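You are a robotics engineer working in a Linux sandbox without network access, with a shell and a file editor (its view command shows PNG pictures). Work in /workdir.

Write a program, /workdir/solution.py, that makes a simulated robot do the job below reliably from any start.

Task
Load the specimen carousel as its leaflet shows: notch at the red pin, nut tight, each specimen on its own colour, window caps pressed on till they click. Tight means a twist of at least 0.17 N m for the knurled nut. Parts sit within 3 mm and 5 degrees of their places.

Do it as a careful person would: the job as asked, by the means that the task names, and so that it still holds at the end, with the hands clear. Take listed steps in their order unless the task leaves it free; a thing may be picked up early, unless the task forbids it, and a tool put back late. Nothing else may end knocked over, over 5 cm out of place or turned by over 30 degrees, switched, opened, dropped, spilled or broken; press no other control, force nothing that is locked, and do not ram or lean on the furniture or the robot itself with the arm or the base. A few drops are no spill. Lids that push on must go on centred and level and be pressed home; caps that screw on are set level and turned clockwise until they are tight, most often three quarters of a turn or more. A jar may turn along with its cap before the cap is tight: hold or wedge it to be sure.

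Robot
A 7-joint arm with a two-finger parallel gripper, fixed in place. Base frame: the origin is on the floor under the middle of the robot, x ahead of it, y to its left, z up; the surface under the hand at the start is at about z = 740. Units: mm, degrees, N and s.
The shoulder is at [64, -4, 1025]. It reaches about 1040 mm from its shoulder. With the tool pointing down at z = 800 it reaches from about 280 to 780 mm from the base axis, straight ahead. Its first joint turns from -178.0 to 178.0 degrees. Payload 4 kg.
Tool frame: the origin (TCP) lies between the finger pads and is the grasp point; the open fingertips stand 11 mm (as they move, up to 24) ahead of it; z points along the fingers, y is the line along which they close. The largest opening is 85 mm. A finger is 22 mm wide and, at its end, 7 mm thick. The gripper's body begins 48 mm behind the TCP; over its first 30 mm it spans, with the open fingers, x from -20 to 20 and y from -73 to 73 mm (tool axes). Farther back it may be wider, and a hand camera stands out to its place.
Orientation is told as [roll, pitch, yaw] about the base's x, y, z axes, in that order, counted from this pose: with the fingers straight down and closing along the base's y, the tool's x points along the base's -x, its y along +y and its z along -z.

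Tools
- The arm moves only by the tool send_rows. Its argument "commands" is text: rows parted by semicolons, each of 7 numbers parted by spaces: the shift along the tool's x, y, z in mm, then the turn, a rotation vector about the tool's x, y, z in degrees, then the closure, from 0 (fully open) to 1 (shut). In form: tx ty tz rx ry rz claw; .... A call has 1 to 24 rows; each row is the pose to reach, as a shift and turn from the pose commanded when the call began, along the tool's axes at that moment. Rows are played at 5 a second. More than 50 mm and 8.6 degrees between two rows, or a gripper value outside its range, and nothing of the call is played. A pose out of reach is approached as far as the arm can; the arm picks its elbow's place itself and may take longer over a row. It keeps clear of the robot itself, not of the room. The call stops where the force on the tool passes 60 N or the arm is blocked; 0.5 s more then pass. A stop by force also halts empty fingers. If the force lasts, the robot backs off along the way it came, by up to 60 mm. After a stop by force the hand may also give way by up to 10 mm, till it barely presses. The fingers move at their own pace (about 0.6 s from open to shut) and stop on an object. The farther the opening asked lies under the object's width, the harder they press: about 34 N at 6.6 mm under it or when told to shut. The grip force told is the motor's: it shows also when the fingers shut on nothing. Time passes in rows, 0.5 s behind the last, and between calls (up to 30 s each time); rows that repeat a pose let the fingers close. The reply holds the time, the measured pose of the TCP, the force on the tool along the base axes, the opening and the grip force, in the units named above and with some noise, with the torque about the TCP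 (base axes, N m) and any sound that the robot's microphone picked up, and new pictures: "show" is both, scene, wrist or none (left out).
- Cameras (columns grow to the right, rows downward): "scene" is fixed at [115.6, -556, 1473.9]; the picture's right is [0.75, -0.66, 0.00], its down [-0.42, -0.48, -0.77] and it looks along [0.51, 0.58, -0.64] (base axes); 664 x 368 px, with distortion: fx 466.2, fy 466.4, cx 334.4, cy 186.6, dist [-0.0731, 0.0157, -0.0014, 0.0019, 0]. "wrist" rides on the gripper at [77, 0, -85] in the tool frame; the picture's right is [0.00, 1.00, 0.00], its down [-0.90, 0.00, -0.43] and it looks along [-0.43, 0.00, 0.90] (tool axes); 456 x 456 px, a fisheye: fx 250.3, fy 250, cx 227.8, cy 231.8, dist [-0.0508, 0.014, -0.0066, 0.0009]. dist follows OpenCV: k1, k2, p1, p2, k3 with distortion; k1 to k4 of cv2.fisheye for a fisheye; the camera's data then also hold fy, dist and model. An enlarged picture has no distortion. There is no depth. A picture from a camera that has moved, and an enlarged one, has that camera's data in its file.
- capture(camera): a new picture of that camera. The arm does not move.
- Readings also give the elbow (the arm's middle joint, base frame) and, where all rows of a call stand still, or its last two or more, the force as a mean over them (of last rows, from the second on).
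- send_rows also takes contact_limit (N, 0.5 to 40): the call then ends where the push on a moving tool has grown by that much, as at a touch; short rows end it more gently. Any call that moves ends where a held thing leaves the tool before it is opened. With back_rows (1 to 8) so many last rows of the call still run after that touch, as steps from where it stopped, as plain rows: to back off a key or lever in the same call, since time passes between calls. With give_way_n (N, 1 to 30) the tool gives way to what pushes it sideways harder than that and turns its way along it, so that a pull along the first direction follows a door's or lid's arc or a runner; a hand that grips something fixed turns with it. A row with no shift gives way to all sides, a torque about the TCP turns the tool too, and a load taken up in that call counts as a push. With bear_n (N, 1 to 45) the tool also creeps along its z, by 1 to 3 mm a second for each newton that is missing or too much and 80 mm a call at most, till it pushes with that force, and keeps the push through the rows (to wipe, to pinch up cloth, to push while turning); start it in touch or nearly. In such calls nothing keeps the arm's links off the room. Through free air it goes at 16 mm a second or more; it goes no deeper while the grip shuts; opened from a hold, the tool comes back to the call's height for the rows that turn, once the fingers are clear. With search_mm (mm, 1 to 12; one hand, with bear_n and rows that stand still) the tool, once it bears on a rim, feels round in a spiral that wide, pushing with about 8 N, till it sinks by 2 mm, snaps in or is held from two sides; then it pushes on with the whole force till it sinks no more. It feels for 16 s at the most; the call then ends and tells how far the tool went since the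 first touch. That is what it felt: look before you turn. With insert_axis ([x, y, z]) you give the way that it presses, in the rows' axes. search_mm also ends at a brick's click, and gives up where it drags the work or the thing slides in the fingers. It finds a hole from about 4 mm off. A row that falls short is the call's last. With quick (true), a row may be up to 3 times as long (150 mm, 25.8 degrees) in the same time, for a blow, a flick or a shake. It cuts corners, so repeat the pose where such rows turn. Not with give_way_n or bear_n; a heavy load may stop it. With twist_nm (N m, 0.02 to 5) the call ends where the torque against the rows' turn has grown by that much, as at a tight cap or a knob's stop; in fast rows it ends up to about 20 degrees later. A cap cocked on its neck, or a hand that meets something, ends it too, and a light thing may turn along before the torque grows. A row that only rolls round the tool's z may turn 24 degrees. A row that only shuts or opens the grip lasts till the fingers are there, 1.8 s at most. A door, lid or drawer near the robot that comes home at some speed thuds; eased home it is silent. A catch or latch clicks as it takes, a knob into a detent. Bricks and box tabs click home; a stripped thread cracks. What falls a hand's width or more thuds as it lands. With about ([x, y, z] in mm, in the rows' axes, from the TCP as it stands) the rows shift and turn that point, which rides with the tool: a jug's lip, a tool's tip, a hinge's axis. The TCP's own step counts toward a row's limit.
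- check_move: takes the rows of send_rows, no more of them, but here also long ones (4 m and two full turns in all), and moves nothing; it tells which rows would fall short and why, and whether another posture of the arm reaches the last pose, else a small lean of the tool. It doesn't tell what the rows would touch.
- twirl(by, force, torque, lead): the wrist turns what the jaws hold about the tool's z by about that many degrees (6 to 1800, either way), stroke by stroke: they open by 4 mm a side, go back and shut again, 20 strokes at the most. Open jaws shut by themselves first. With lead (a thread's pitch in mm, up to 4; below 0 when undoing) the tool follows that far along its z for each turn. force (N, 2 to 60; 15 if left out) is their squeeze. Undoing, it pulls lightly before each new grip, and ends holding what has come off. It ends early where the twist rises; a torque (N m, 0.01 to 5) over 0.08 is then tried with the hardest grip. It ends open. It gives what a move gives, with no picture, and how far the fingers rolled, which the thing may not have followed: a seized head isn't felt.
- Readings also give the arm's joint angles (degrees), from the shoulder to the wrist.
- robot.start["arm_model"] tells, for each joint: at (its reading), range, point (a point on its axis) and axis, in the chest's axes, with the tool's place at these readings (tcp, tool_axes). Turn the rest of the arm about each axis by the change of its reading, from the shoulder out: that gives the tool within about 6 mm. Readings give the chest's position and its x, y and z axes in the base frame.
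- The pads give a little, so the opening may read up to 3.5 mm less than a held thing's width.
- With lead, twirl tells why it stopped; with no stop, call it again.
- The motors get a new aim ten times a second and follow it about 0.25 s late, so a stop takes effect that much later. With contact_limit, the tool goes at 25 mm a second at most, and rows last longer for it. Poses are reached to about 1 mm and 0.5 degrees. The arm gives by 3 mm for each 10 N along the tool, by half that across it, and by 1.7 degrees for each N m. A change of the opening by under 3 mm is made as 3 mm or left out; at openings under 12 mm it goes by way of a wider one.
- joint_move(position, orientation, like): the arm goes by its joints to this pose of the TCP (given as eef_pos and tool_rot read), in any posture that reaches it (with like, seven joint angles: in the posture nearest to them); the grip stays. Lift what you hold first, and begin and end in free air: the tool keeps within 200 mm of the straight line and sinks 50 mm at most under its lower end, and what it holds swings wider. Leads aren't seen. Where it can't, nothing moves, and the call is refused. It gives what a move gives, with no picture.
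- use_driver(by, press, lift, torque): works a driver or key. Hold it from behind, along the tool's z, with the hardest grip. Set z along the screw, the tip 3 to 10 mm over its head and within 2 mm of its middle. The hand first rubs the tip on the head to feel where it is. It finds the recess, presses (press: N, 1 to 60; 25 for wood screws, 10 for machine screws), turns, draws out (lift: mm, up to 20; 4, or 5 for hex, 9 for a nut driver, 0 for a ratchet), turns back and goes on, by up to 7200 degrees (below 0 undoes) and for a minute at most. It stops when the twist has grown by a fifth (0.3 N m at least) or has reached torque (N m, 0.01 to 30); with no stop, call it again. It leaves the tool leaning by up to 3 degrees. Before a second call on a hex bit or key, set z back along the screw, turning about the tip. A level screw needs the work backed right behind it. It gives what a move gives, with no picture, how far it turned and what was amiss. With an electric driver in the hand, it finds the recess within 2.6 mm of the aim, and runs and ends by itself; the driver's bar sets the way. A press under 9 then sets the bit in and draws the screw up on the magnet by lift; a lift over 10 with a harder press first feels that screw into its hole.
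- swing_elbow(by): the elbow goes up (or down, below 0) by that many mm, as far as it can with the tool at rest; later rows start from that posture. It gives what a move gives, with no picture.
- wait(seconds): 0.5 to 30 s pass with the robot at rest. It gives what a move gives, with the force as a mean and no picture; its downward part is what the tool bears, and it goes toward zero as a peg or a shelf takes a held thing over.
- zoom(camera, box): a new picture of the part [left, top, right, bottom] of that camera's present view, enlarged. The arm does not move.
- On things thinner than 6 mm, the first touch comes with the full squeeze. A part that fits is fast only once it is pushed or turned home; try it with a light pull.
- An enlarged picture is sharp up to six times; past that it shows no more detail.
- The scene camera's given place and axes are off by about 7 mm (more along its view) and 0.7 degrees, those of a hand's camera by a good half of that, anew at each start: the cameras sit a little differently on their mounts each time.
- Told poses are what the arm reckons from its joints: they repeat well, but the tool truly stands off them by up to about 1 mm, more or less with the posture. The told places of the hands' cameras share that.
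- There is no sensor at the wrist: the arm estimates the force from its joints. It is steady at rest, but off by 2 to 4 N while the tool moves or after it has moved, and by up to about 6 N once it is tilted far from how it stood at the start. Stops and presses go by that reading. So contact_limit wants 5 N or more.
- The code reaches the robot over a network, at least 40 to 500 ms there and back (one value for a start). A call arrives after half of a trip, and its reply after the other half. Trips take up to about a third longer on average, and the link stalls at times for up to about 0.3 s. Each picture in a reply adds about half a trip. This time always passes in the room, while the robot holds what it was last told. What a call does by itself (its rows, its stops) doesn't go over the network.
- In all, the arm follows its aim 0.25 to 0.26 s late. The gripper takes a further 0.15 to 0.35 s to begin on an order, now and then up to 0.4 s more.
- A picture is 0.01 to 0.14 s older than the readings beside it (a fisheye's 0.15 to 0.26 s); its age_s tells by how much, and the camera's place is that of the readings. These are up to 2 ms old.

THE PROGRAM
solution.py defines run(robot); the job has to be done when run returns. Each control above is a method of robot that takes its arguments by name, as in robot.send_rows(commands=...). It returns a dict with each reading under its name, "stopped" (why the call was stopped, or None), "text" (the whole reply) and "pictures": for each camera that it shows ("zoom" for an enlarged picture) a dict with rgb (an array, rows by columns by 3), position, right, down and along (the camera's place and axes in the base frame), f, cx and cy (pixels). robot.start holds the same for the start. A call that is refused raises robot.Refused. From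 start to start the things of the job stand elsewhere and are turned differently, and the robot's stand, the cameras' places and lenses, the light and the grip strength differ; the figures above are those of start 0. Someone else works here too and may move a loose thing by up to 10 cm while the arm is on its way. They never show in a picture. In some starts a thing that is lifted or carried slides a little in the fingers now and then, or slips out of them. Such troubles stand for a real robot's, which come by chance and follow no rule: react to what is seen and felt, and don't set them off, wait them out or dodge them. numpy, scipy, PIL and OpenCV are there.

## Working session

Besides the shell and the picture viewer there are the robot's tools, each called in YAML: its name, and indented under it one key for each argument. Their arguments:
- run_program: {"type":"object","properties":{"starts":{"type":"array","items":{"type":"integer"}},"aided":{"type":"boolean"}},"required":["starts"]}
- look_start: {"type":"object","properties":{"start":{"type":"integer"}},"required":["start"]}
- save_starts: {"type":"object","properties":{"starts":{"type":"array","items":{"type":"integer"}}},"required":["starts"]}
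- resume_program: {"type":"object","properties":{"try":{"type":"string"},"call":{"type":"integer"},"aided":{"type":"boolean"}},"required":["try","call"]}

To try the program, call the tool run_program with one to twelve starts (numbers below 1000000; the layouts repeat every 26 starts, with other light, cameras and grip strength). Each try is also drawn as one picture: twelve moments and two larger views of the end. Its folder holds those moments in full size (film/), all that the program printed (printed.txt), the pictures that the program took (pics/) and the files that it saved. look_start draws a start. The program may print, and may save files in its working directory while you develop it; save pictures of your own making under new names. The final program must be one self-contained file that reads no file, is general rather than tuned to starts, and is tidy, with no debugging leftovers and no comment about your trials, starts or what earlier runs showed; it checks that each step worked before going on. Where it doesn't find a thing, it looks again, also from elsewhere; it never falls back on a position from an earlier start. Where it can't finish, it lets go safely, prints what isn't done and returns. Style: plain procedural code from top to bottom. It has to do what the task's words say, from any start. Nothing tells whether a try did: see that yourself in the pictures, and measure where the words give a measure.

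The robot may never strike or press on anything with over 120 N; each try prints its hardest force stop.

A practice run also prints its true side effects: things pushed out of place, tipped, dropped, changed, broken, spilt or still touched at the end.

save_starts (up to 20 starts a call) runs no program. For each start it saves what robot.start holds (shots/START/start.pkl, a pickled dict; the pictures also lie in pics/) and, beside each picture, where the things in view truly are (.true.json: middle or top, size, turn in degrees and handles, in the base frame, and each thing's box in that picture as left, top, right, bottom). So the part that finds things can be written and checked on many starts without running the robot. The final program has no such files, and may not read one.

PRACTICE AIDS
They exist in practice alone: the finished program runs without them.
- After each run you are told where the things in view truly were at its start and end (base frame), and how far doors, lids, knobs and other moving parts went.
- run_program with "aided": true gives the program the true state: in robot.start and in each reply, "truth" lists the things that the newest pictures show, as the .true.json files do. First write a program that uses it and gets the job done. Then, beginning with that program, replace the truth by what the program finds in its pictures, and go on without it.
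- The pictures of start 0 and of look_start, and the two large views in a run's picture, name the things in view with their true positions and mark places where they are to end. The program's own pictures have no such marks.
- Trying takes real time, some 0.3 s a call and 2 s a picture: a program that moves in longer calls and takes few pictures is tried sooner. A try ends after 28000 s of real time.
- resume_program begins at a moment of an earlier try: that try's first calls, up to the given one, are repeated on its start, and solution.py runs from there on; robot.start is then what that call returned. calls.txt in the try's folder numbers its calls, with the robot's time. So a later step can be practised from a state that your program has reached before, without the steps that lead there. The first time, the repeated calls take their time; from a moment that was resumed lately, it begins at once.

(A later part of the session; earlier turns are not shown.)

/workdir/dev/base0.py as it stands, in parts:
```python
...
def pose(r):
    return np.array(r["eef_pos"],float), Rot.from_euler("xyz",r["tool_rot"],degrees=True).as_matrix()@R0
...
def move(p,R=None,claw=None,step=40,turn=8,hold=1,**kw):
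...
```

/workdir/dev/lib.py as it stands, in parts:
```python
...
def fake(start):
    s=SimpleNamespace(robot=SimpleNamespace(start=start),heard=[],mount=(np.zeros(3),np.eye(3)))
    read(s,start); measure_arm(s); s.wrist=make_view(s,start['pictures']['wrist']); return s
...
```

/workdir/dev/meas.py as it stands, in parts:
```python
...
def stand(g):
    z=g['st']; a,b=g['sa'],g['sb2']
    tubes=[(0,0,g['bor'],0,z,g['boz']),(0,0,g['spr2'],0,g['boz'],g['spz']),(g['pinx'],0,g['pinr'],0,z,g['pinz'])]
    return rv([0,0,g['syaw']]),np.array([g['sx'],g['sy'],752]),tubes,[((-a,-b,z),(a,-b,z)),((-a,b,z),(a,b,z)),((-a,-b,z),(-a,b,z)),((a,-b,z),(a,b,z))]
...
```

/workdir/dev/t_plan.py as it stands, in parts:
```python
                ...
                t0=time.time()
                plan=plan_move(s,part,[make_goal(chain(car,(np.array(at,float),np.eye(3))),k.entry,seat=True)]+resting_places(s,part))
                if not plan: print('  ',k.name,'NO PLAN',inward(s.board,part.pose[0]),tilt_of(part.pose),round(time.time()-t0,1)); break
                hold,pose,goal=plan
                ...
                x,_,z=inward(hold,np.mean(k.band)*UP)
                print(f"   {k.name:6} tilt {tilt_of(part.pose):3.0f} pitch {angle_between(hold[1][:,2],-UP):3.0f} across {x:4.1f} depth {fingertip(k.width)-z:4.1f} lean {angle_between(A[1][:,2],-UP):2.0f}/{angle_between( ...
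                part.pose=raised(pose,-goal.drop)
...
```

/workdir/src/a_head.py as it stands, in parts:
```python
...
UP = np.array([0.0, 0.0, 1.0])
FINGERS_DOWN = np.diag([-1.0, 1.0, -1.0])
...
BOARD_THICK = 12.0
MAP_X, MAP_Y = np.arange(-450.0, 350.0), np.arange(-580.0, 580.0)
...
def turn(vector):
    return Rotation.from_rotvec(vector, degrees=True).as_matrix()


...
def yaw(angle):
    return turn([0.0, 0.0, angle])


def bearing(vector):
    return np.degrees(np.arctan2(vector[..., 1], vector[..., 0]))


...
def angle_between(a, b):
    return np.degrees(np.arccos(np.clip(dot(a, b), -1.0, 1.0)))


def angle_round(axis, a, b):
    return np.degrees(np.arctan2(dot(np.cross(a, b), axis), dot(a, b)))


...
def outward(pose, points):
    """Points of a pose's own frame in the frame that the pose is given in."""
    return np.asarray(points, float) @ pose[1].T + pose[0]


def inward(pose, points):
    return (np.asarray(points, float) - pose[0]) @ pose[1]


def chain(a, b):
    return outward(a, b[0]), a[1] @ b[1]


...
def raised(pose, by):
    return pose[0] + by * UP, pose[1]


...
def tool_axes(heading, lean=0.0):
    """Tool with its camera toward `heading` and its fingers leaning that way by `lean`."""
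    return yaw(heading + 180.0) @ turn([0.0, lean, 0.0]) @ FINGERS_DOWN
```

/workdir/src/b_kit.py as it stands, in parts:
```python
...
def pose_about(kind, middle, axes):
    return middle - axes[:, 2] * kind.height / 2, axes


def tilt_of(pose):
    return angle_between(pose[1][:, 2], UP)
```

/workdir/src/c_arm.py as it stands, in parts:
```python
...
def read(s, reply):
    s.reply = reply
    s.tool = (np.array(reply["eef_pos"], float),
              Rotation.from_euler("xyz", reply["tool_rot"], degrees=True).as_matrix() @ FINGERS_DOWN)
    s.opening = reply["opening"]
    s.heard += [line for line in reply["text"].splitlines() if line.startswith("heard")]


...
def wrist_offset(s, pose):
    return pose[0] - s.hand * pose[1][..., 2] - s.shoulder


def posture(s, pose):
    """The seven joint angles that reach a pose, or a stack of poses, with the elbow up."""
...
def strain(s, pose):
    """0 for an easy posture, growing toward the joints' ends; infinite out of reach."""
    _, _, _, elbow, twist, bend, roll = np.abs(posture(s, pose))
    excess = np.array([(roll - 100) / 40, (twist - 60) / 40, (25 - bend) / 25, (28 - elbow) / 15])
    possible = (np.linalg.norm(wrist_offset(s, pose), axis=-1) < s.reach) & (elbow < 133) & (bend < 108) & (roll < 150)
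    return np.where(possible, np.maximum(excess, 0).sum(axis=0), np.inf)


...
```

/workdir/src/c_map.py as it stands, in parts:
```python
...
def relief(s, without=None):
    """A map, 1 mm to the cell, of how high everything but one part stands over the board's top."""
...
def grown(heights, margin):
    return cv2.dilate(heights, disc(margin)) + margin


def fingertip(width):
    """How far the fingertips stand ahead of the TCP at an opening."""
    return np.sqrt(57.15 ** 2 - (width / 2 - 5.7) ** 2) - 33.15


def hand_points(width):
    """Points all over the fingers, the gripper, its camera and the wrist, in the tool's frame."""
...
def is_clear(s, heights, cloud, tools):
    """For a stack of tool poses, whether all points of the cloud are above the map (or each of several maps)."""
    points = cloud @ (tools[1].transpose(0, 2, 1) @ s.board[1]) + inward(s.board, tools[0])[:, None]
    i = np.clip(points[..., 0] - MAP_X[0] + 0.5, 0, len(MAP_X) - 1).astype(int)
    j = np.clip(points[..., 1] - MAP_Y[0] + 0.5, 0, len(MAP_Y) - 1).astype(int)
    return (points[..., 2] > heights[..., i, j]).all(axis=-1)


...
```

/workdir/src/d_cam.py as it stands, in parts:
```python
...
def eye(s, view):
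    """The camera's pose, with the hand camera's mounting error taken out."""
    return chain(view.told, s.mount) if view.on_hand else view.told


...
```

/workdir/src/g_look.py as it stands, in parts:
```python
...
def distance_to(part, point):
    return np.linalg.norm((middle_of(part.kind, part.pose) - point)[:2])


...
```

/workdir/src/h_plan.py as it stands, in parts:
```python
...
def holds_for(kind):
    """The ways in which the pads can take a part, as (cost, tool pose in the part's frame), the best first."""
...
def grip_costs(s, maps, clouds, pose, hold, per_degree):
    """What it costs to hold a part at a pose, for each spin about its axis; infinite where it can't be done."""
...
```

```bash
cd /workdir && cat > dev/t_p2.py <<'E'
exec(open('/workdir/dev/lib.py').read())
s=fake(pickle.load(open(f'/workdir/shots/0/start.pkl','rb')))
print(s.shoulder,s.upper_arm,s.forearm,s.hand)
for x in (437,500,560,650):
  for side in (0,45,75,90,105,120,150,180):
    out=[]
    for lean in (45,-45):
        ax=tool_axes(side+180 if lean>0 else side,lean)  # wrist toward `side`
        p=(np.array([x,50,755.])-ax[:,2]*20,ax)
        out.append(f"{posture(s,p).round(0)} {strain(s,p):.1f}")
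    print(x,side,*out)
E
python dev/t_p2.py
```

```text
[  60.    -0.1 1024.8] 420.75656857617804 314.38735661600646 309.50027463638867
437 0 [  5.  65.   0.  68.  -3.  92. 177.] inf [ 5. 65.  0. 68. -3. 92. -3.] 0.0
437 45 [  22.   62.    0.   76.   16.   85. -165.] inf [22. 62.  0. 76. 16. 85. 15.] 0.0
437 75 [  32.   57.    0.   92.   31.   71. -158.] inf [32. 57.  0. 92. 31. 71. 22.] 0.0
437 90 [  37.   54.    0.  101.   40.   62. -158.] inf [ 37.  54.   0. 101.  40.  62.  22.] 0.0
437 105 [  41.   51.    0.  112.   52.   54. -161.] inf [ 41.  51.   0. 112.  52.  54.  19.] 0.0
437 120 [  44.   49.    0.  123.   69.   47. -169.] inf [ 44.  49.   0. 123.  69.  47.  11.] 0.2
437 150 [ 44.  51.   0. 145. -61. -51. -19.] inf [ 44.  51.   0. 145. -61. -51. 161.] inf
437 180 [ 19.  65.   0. 162. -13. -90. -14.] inf [ 19.  65.   0. 162. -13. -90. 166.] inf
500 0 [  4.  73.   0.  47.  -3. 105. 176.] inf [  4.  73.   0.  47.  -3. 105.  -4.] 0.0
500 45 [  20.   69.    0.   59.   18.   95. -160.] inf [20. 69.  0. 59. 18. 95. 20.] 0.0
500 75 [  29.   61.    0.   79.   32.   77. -151.] inf [29. 61.  0. 79. 32. 77. 29.] 0.0
500 90 [  33.   57.    0.   90.   40.   67. -151.] inf [33. 57.  0. 90. 40. 67. 29.] 0.0
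500 105 [  36.   54.    0.  102.   52.   57. -153.] inf [ 36.  54.   0. 102.  52.  57.  27.] 0.0
500 120 [  38.   51.    0.  114.   68.   49. -159.] inf [ 38.  51.   0. 114.  68.  49.  21.] 0.2
500 150 [ 35.  49.   0. 136. -61. -47.  -6.] inf [ 35.  49.   0. 136. -61. -47. 174.] inf
500 180 [ 14.  53.   0. 150. -10. -68.  -6.] inf [ 14.  53.   0. 150. -10. -68. 174.] inf
560 0 [  4.  93.   0.   0.  -4. 132. 175.] inf [  4.  93.   0.   0.  -4. 132.  -5.] inf
560 45 [  18.   78.    0.   36.   20.  107. -154.] inf [ 18.  78.   0.  36.  20. 107.  26.] 0.0
560 75 [  26.   66.    0.   64.   32.   84. -145.] 1.1 [26. 66.  0. 64. 32. 84. 35.] 0.0
560 90 [  30.   61.    0.   78.   40.   72. -143.] 1.1 [30. 61.  0. 78. 40. 72. 37.] 0.0
560 105 [  32.   57.    0.   91.   51.   61. -145.] 1.1 [32. 57.  0. 91. 51. 61. 35.] 0.0
560 120 [  33.   53.    0.  104.   66.   51. -150.] 1.4 [ 33.  53.   0. 104.  66.  51.  30.] 0.2
560 150 [ 29.  49.   0. 127. -63. -43.   6.] 0.1 [  29.   49.    0.  127.  -63.  -43. -174.] inf
560 180 [ 11.  49.   0. 139.  -9. -54.  -2.] inf [ 11.  49.   0. 139.  -9. -54. 178.] inf
650 0 [  3.  93.   0.   0.  -3. 132. 175.] inf [  3.  93.   0.   0.  -3. 132.  -5.] inf
650 45 [  16.   93.    0.    0.   25.  126. -143.] inf [ 16.  93.   0.   0.  25. 126.  37.] inf
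650 75 [  23.   79.    0.   32.   34.   98. -132.] 0.8 [23. 79.  0. 32. 34. 98. 48.] 0.0
650 90 [  26.   70.    0.   54.   40.   81. -131.] 0.8 [26. 70.  0. 54. 40. 81. 49.] 0.0
650 105 [  27.   64.    0.   72.   49.   67. -132.] 0.8 [27. 64.  0. 72. 49. 67. 48.] 0.0
650 120 [  28.   58.    0.   87.   62.   53. -135.] 0.9 [28. 58.  0. 87. 62. 53. 45.] 0.0
650 150 [ 23.  51.   0. 111. -71. -37.  24.] 0.3 [  23.   51.    0.  111.  -71.  -37. -156.] inf
650 180 [  8.  49.   0. 123.  -9. -37.   2.] 0.0 [   8.   49.    0.  123.   -9.  -37. -178.] inf
```

```bash
cd /workdir && cat > dev/t_p2.py <<'E'
exec(open('/workdir/dev/lib.py').read())
s=fake(pickle.load(open(f'/workdir/shots/0/start.pkl','rb')))
s.board=s.stand=(np.array([652,50,752.]),np.eye(3)); s.leaflets=np.full(len(MAP_Y),175.0); s.parts=[]
maps=np.array([grown(relief(s),m) for m in MARGINS])
for k in (MOUNT,STUB):
    pt=outward(s.board,[-215,0,-12])
    lying=pose_about(k,pt+k.radius*UP,yaw(105)@turn([0,90.,0]))
    up=(pt,np.eye(3)) if k is MOUNT else (outward(s.board,[-20,-175,4]),np.eye(3))
    cl=np.vstack([hand_points(k.width),hand_points(k.width+10)])
    n=0
    for own,hold in holds_for(k):
        pitch=angle_round(np.array([0,1.,0]),-UP,hold[1][:,2])
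        if 25<abs(pitch)<65:
            a=grip_costs(s,maps,cl,lying,hold,1/15).min(); b=grip_costs(s,maps,cl,up,hold,1/15).min()
            x,_,z=inward(hold,np.mean(k.band)*UP)
            if np.isfinite(a): print(k.name,round(pitch),round(x,1),round(fingertip(k.width)-z,1),round(own,1),round(a,1),round(b,1))
E
python dev/t_p2.py
```

```text
mount 45 0.0 3.0 0.1 4.5 inf
mount -60 0.0 3.0 0.1 3.2 inf
mount 60 -0.0 3.0 0.1 2.0 inf
mount 45 0.0 5.0 0.1 8.0 inf
mount -60 -0.0 5.0 0.1 4.7 inf
mount 60 0.0 5.0 0.1 3.5 inf
mount 45 0.0 2.0 0.7 4.5 inf
mount -60 0.0 2.0 0.8 3.2 inf
mount 60 -0.0 2.0 0.8 2.0 inf
mount -60 4.0 3.0 1.1 4.7 inf
mount 60 -4.0 3.0 1.1 3.5 inf
mount 45 4.0 5.0 1.1 3.0 inf
mount -60 -4.0 5.0 1.1 3.2 inf
mount 60 4.0 5.0 1.1 2.0 inf
mount 45 4.0 7.0 1.1 4.5 inf
mount -60 -4.0 7.0 1.1 4.7 inf
mount 60 4.0 7.0 1.1 3.5 inf
mount 45 -0.0 1.0 1.7 3.0 inf
mount -60 4.0 2.0 1.7 4.7 inf
mount 60 -4.0 2.0 1.7 3.5 inf
mount -60 -7.5 7.0 2.0 3.2 inf
mount 60 7.5 7.0 2.0 2.0 inf
mount -45 -4.0 3.0 2.2 14.2 inf
mount 45 4.0 3.0 2.2 3.0 inf
mount -60 0.0 1.0 2.2 3.2 inf
mount 60 -0.0 1.0 2.2 2.0 inf
mount -60 7.5 2.0 2.6 8.2 inf
mount 60 -7.5 2.0 2.6 7.0 inf
mount -60 -4.0 3.0 2.6 3.2 inf
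mount 60 4.0 3.0 2.6 2.0 inf
mount -45 -7.5 7.0 2.6 14.2 inf
mount 45 7.5 7.0 2.6 3.0 inf
mount 45 -4.0 1.0 2.7 8.0 inf
mount -60 4.0 1.0 3.1 3.2 inf
mount 60 -4.0 1.0 3.1 2.0 inf
mount -45 -4.0 2.0 3.1 10.7 inf
mount 45 4.0 2.0 3.1 3.0 inf
mount -60 -7.5 5.0 3.6 3.2 inf
mount 60 7.5 5.0 3.6 2.0 inf
mount -45 -0.0 -1.0 3.7 14.2 8.0
mount 45 0.0 -1.0 3.7 3.0 inf
mount -60 -4.0 2.0 4.0 3.2 inf
mount 60 4.0 2.0 4.0 2.0 inf
mount -60 7.5 1.0 4.0 4.7 inf
mount 60 -7.5 1.0 4.0 3.5 inf
mount -45 -4.0 1.0 4.1 10.7 inf
mount 45 4.0 1.0 4.1 3.0 inf
mount -45 -7.5 5.0 4.5 10.7 inf
mount 45 7.5 5.0 4.5 3.0 inf
mount 45 -4.0 -1.0 4.7 4.5 inf
mount -60 0.0 -1.0 4.9 3.2 inf
mount 60 -0.0 -1.0 4.9 2.0 inf
mount -60 -4.0 1.0 5.2 3.2 inf
mount 60 4.0 1.0 5.2 2.0 inf
mount -45 -4.0 -1.0 5.8 9.2 inf
mount 45 4.0 -1.0 5.8 3.0 inf
mount -60 4.0 -1.0 5.9 3.2 inf
mount 60 -4.0 -1.0 5.9 2.0 inf
mount -60 -7.5 3.0 6.1 3.2 inf
mount 60 7.5 3.0 6.1 2.0 inf
mount -45 -7.5 3.0 6.3 9.2 inf
mount 45 7.5 3.0 6.3 3.0 inf
mount -60 7.5 -1.0 6.8 3.2 inf
mount 60 -7.5 -1.0 6.8 2.0 inf
stub -60 -4.0 2.0 4.6 8.2 inf
stub 60 4.0 2.0 4.6 7.0 9.0
stub -60 -4.0 1.0 5.8 8.2 inf
stub 60 4.0 1.0 5.8 7.0 9.0
stub -60 -7.5 3.0 6.2 4.7 inf
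stub 60 7.5 3.0 6.2 3.5 inf
stub 45 7.5 3.0 6.3 8.0 8.0
```

```bash
cd /workdir && cat > src/h_plan.py <<'E'
# ---------------------------------------------------------------- choosing a grip

SPINS = np.array([yaw(angle) for angle in range(0, 360, 5)])
MARGINS, CRAMPED = (1, 2, 3, 4), np.array([np.inf, 6.0, 2.0, 0.6, 0.0])
PICK_GAP, RELEASE_GAP = 5.0, 2.5


def holds_for(kind):
    """The ways in which the pads can take a part, as (cost, tool pose in the part's frame), the best first."""
    tip, holds = fingertip(kind.width), []
    band = np.outer(np.arange(*kind.band, 0.5) + 0.25, UP)
    for pitch in [0] + [side * pitch for pitch in (10, 20, 30, 45, 60, 90, 120, 135) for side in (-1, 1)]:
        axes = turn([0.0, pitch, 0.0]) @ FINGERS_DOWN
        for across in np.arange(-7.5, 8.0, 2.5):
            for depth in (-3, -1, 0, 1, 2, 3, 5, 7):
                hold = (band.mean(axis=0) - axes @ [across, 0, tip - depth], axes)
                x, _, z = inward(hold, band).T
                contact = np.clip(np.minimum(tip - z, 11 - np.abs(x)), 0, 4).sum() / 8
                corner = outward(hold, [[-11, 0, tip], [11, 0, tip]])[:, 2].min()
                if contact > 3.0 and (kind is not PLATE or corner > 11.4):
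                    holds.append((max(10 - contact, 0) * 0.7 + abs(across) / 4 + abs(depth) / 50, hold))
    return sorted(holds, key=lambda entry: entry[0])


def grip_costs(s, maps, cloud, pose, hold, per_degree, limit):
    """What it costs to hold a part at a pose, for each spin about its axis; infinite from `limit` on."""
    turns = pose[1] @ SPINS
    tools = (pose[0] + turns @ hold[0], turns @ hold[1])
    lean, skew = angle_between(tools[1][..., 2], -UP), np.abs(angle_between(tools[1][..., 1], UP) - 90)
    costs = np.where((lean < 62) & (skew < 12), lean * per_degree + skew / 2, np.inf)
    if costs.min() < limit:
        costs += np.maximum(strain(s, tools), strain(s, raised(tools, 45.0)))
    for points in (cloud[cloud[:, 2] > 5], cloud):
        live = costs < limit
        cramped = CRAMPED[is_clear(s, maps, points, (tools[0][live], tools[1][live])).sum(axis=0)]
        costs[live] += cramped if points is cloud else np.where(costs[live] + cramped < limit, 0, np.inf)
    return np.where(costs < limit, costs, np.inf)


def make_goal(pose, entry=0.0, cost=0.0, drop=0.0, final=False):
    """A place for a part: it sinks in there by `entry`, and is let go `drop` above where it comes to rest."""
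    return SimpleNamespace(pose=raised(pose, drop), entry=entry - drop if entry else 0.0, cost=cost + drop / 2,
                           drop=drop, final=final)


def direct_move(s, part, pose, goals):
    """The cheapest way to take a part from a pose to one of the goals: (cost, hold, its pose there, goal)."""
    kind, best = part.kind, (60.0, None, None, None)
    heights = relief(s, part)
    maps = np.array([grown(heights, margin) for margin in MARGINS])
    picking, releasing = [np.vstack([hand_points(kind.width), hand_points(kind.width + 2 * gap)])
                          for gap in (PICK_GAP, RELEASE_GAP)]
    for own, hold in holds_for(kind):
        limit = best[0] - own - min(goal.cost for goal in goals)
        if limit <= 0:
            break
        taking = own + grip_costs(s, maps, picking, pose, hold, 1 / 15, limit)
        square = np.allclose(hold[0][:2], 0) and np.allclose(hold[1], FINGERS_DOWN)
        for goal in goals:
            limit = best[0] - taking.min() - goal.cost
            if limit > 0 and (square or not (goal.final and kind is NUT)):
                leaving = grip_costs(s, maps, releasing, goal.pose, hold, 1 / 6 if goal.entry else 1 / 15, limit)
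                i, j = [(taking + leaving).argmin()] * 2 if kind is PLATE else [taking.argmin(), leaving.argmin()]
                if taking[i] + leaving[j] + goal.cost < best[0]:
                    best = (taking[i] + leaving[j] + goal.cost, chain((np.zeros(3), SPINS[i]), hold),
                            (goal.pose[0], goal.pose[1] @ SPINS[j] @ SPINS[i].T), goal)
    return best


def resting_places(s, part, lying):
    """Free places, as (pose, entry), where a part can be set down upright or on its side for a better grip."""
    kind = part.kind

    def room(point):
        return min([distance_to(other, point) - other.kind.radius for other in s.parts if other is not part] + [90.0])

    def roomiest(places, z):
        return max((outward(s.board, [x, y, z]) for x, y in places), key=room)

    near = roomiest([(-215, y) for y in (0, 60, -60, 120, -120, 180, -180)], -BOARD_THICK)
    far = roomiest([(x, y) for x in (20, 60, -20) for y in (200, 240, 160)], 0.0)
    if lying:
        ways = [(near, 100), (near, -100), (far, 180), (far, 140)]
        return [(pose_about(kind, at + kind.radius * UP, yaw(bearing(at - s.shoulder) + side) @ turn([0, 90.0, 0])), 0)
                for at, side in ways if room(at) > kind.radius + 15]
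    if kind is STUB:
        holders = [roomiest(HOLDERS[:3], HOLDER_SEAT), roomiest(HOLDERS[3:], HOLDER_SEAT)]
        return [((at, np.eye(3)), kind.entry) for at in holders if room(at) > 15]
    return [((at, s.stand[1]), 0) for at in (near, far) if room(at) > kind.radius + 10]


def next_move(s, part, pose, seat, stops=2):
    """The first move of the cheapest way to a seat, with at most that many changes of grip on the way."""
    best = direct_move(s, part, pose, [make_goal(seat, part.kind.entry, final=True)])
    if best[0] < 11.0 or not stops:
        return best
    goals = []
    for lying in (False, True)[:1 + (stops == 2 and tilt_of(pose) > 50)]:
        for place, entry in resting_places(s, part, lying):
            cost = 4.0 + next_move(s, part, place, seat, int(lying))[0]
            goals += [make_goal(place, entry, cost, drop) for drop in ((0, 4, 8, 11) if lying else (0, 3))]
    return min([best, direct_move(s, part, pose, goals)], key=lambda move: move[0]) if goals else best

E
python - <<'E'
f=open('/workdir/src/c_arm.py').read()
f=f.replace('''    excess = np.array([(roll - 100) / 40, (twist - 60) / 40, (25 - bend) / 25, (28 - elbow) / 15])
    possible = (np.linalg.norm(wrist_offset(s, pose), axis=-1) < s.reach) & (elbow < 133) & (bend < 108) & (roll < 150)
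''','''    excess = np.array([roll / 250, (roll - 110) / 15, (twist - 60) / 40, (25 - bend) / 25, (28 - elbow) / 15])
    possible = (np.linalg.norm(wrist_offset(s, pose), axis=-1) < s.reach) & (elbow < 133) & (bend < 108) & (roll < 163)
''')
open('/workdir/src/c_arm.py','w').write(f)
f=open('/workdir/dev/t_plan.py').read()
f=f.replace("plan=plan_move(s,part,[make_goal(chain(car,(np.array(at,float),np.eye(3))),k.entry,seat=True)]+resting_places(s,part))","cost,*plan=next_move(s,part,part.pose,chain(car,(np.array(at,float),np.eye(3))))").replace("if not plan:","if not plan[0]:").replace("goal.seat","goal.final").replace('''print(f"   {k.name:6}''','''if cost>4.5 or 'v' in sys.argv[0]: print(f"   {k.name:6} {cost:4.1f}''')
open('/workdir/dev/t_plan.py','w').write(f.replace(" or 'v' in sys.argv[0]"," or tilt_of(part.pose)>5"))
E
python dev/t_plan.py 0 3 9 12
```

```text
start 0
   stub   58.7 tilt 180 pitch 135 across -7.5 depth  1.0 lean 45/45 strain 0.0/0.1 room 2/3 j7   -1/ -22 park 90 drop 11 11.0
   stub   34.3 tilt  90 pitch  45 across  5.0 depth  1.0 lean 45/45 strain 0.1/0.0 room 1/3 j7   18/   3 park 0 drop 3 11.3
   stub    8.9 tilt   0 pitch   0 across  0.0 depth  3.0 lean  0/ 0 strain 0.0/0.2 room 4/1 j7   -1/  56 seat 1.5
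   stub    6.2 tilt   0 pitch   0 across  7.5 depth  1.0 lean  0/ 0 strain 0.1/0.0 room 4/4 j7   22/   1 seat 1.1
   stub    5.5 tilt   0 pitch   0 across  5.0 depth  2.0 lean  0/ 0 strain 0.1/0.2 room 4/3 j7   23/  59 seat 0.9
start 3
   mount  20.6 tilt  90 pitch  60 across -2.5 depth  1.0 lean 30/60 strain 0.5/0.0 room 3/4 j7  -28/   0 park 0 drop 3 25.0
   cap    12.5 tilt  31 pitch  45 across  5.0 depth  2.0 lean 14/45 strain 0.8/0.0 room 4/4 j7  103/   8 park 0 drop 0 3.7
   stub   21.7 tilt   0 pitch  20 across  5.0 depth  1.0 lean 20/20 strain 0.0/0.3 room 3/3 j7  -12/ -69 park 0 drop 0 3.9
   stub    6.2 tilt   0 pitch   0 across  0.0 depth  2.0 lean  0/ 0 strain 0.0/0.2 room 4/2 j7    1/  61 seat 1.0
   stub    4.7 tilt   0 pitch   0 across  0.0 depth  1.0 lean  0/ 0 strain 0.0/0.1 room 4/4 j7    0/ -14 seat 1.1
   stub    7.6 tilt   0 pitch  10 across -0.0 depth  1.0 lean 10/10 strain 0.0/0.0 room 3/3 j7    7/  -0 seat 0.9
start 9
   stub NO PLAN [-192.   -198.84   -5.65] 89.99999999999999 10.6
   stub    4.9 tilt   0 pitch   0 across  0.0 depth  1.0 lean  0/ 0 strain 0.0/0.2 room 4/4 j7   -1/ -62 seat 1.1
   stub   10.4 tilt   0 pitch  10 across -5.0 depth  1.0 lean 10/10 strain 0.0/0.1 room 3/2 j7  -10/  32 seat 0.8
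start 12
   plate   5.8 tilt   0 pitch  10 across -2.5 depth  2.0 lean 10/10 strain 0.0/0.0 room 4/4 j7    5/  -6 seat 0.3
   mount  20.9 tilt  90 pitch  90 across  0.0 depth  3.0 lean  0/ 0 strain 0.0/0.3 room 4/4 j7  -11/ -80 park 90 drop 0 21.4
   mount  16.4 tilt  90 pitch  60 across -2.5 depth  3.0 lean 30/60 strain 0.2/0.0 room 3/3 j7   38/   3 park 0 drop 3 23.2
   stub   12.3 tilt   0 pitch  10 across -0.0 depth  2.0 lean 10/10 strain 0.1/0.3 room 4/1 j7    0/  65 seat 7.5
```

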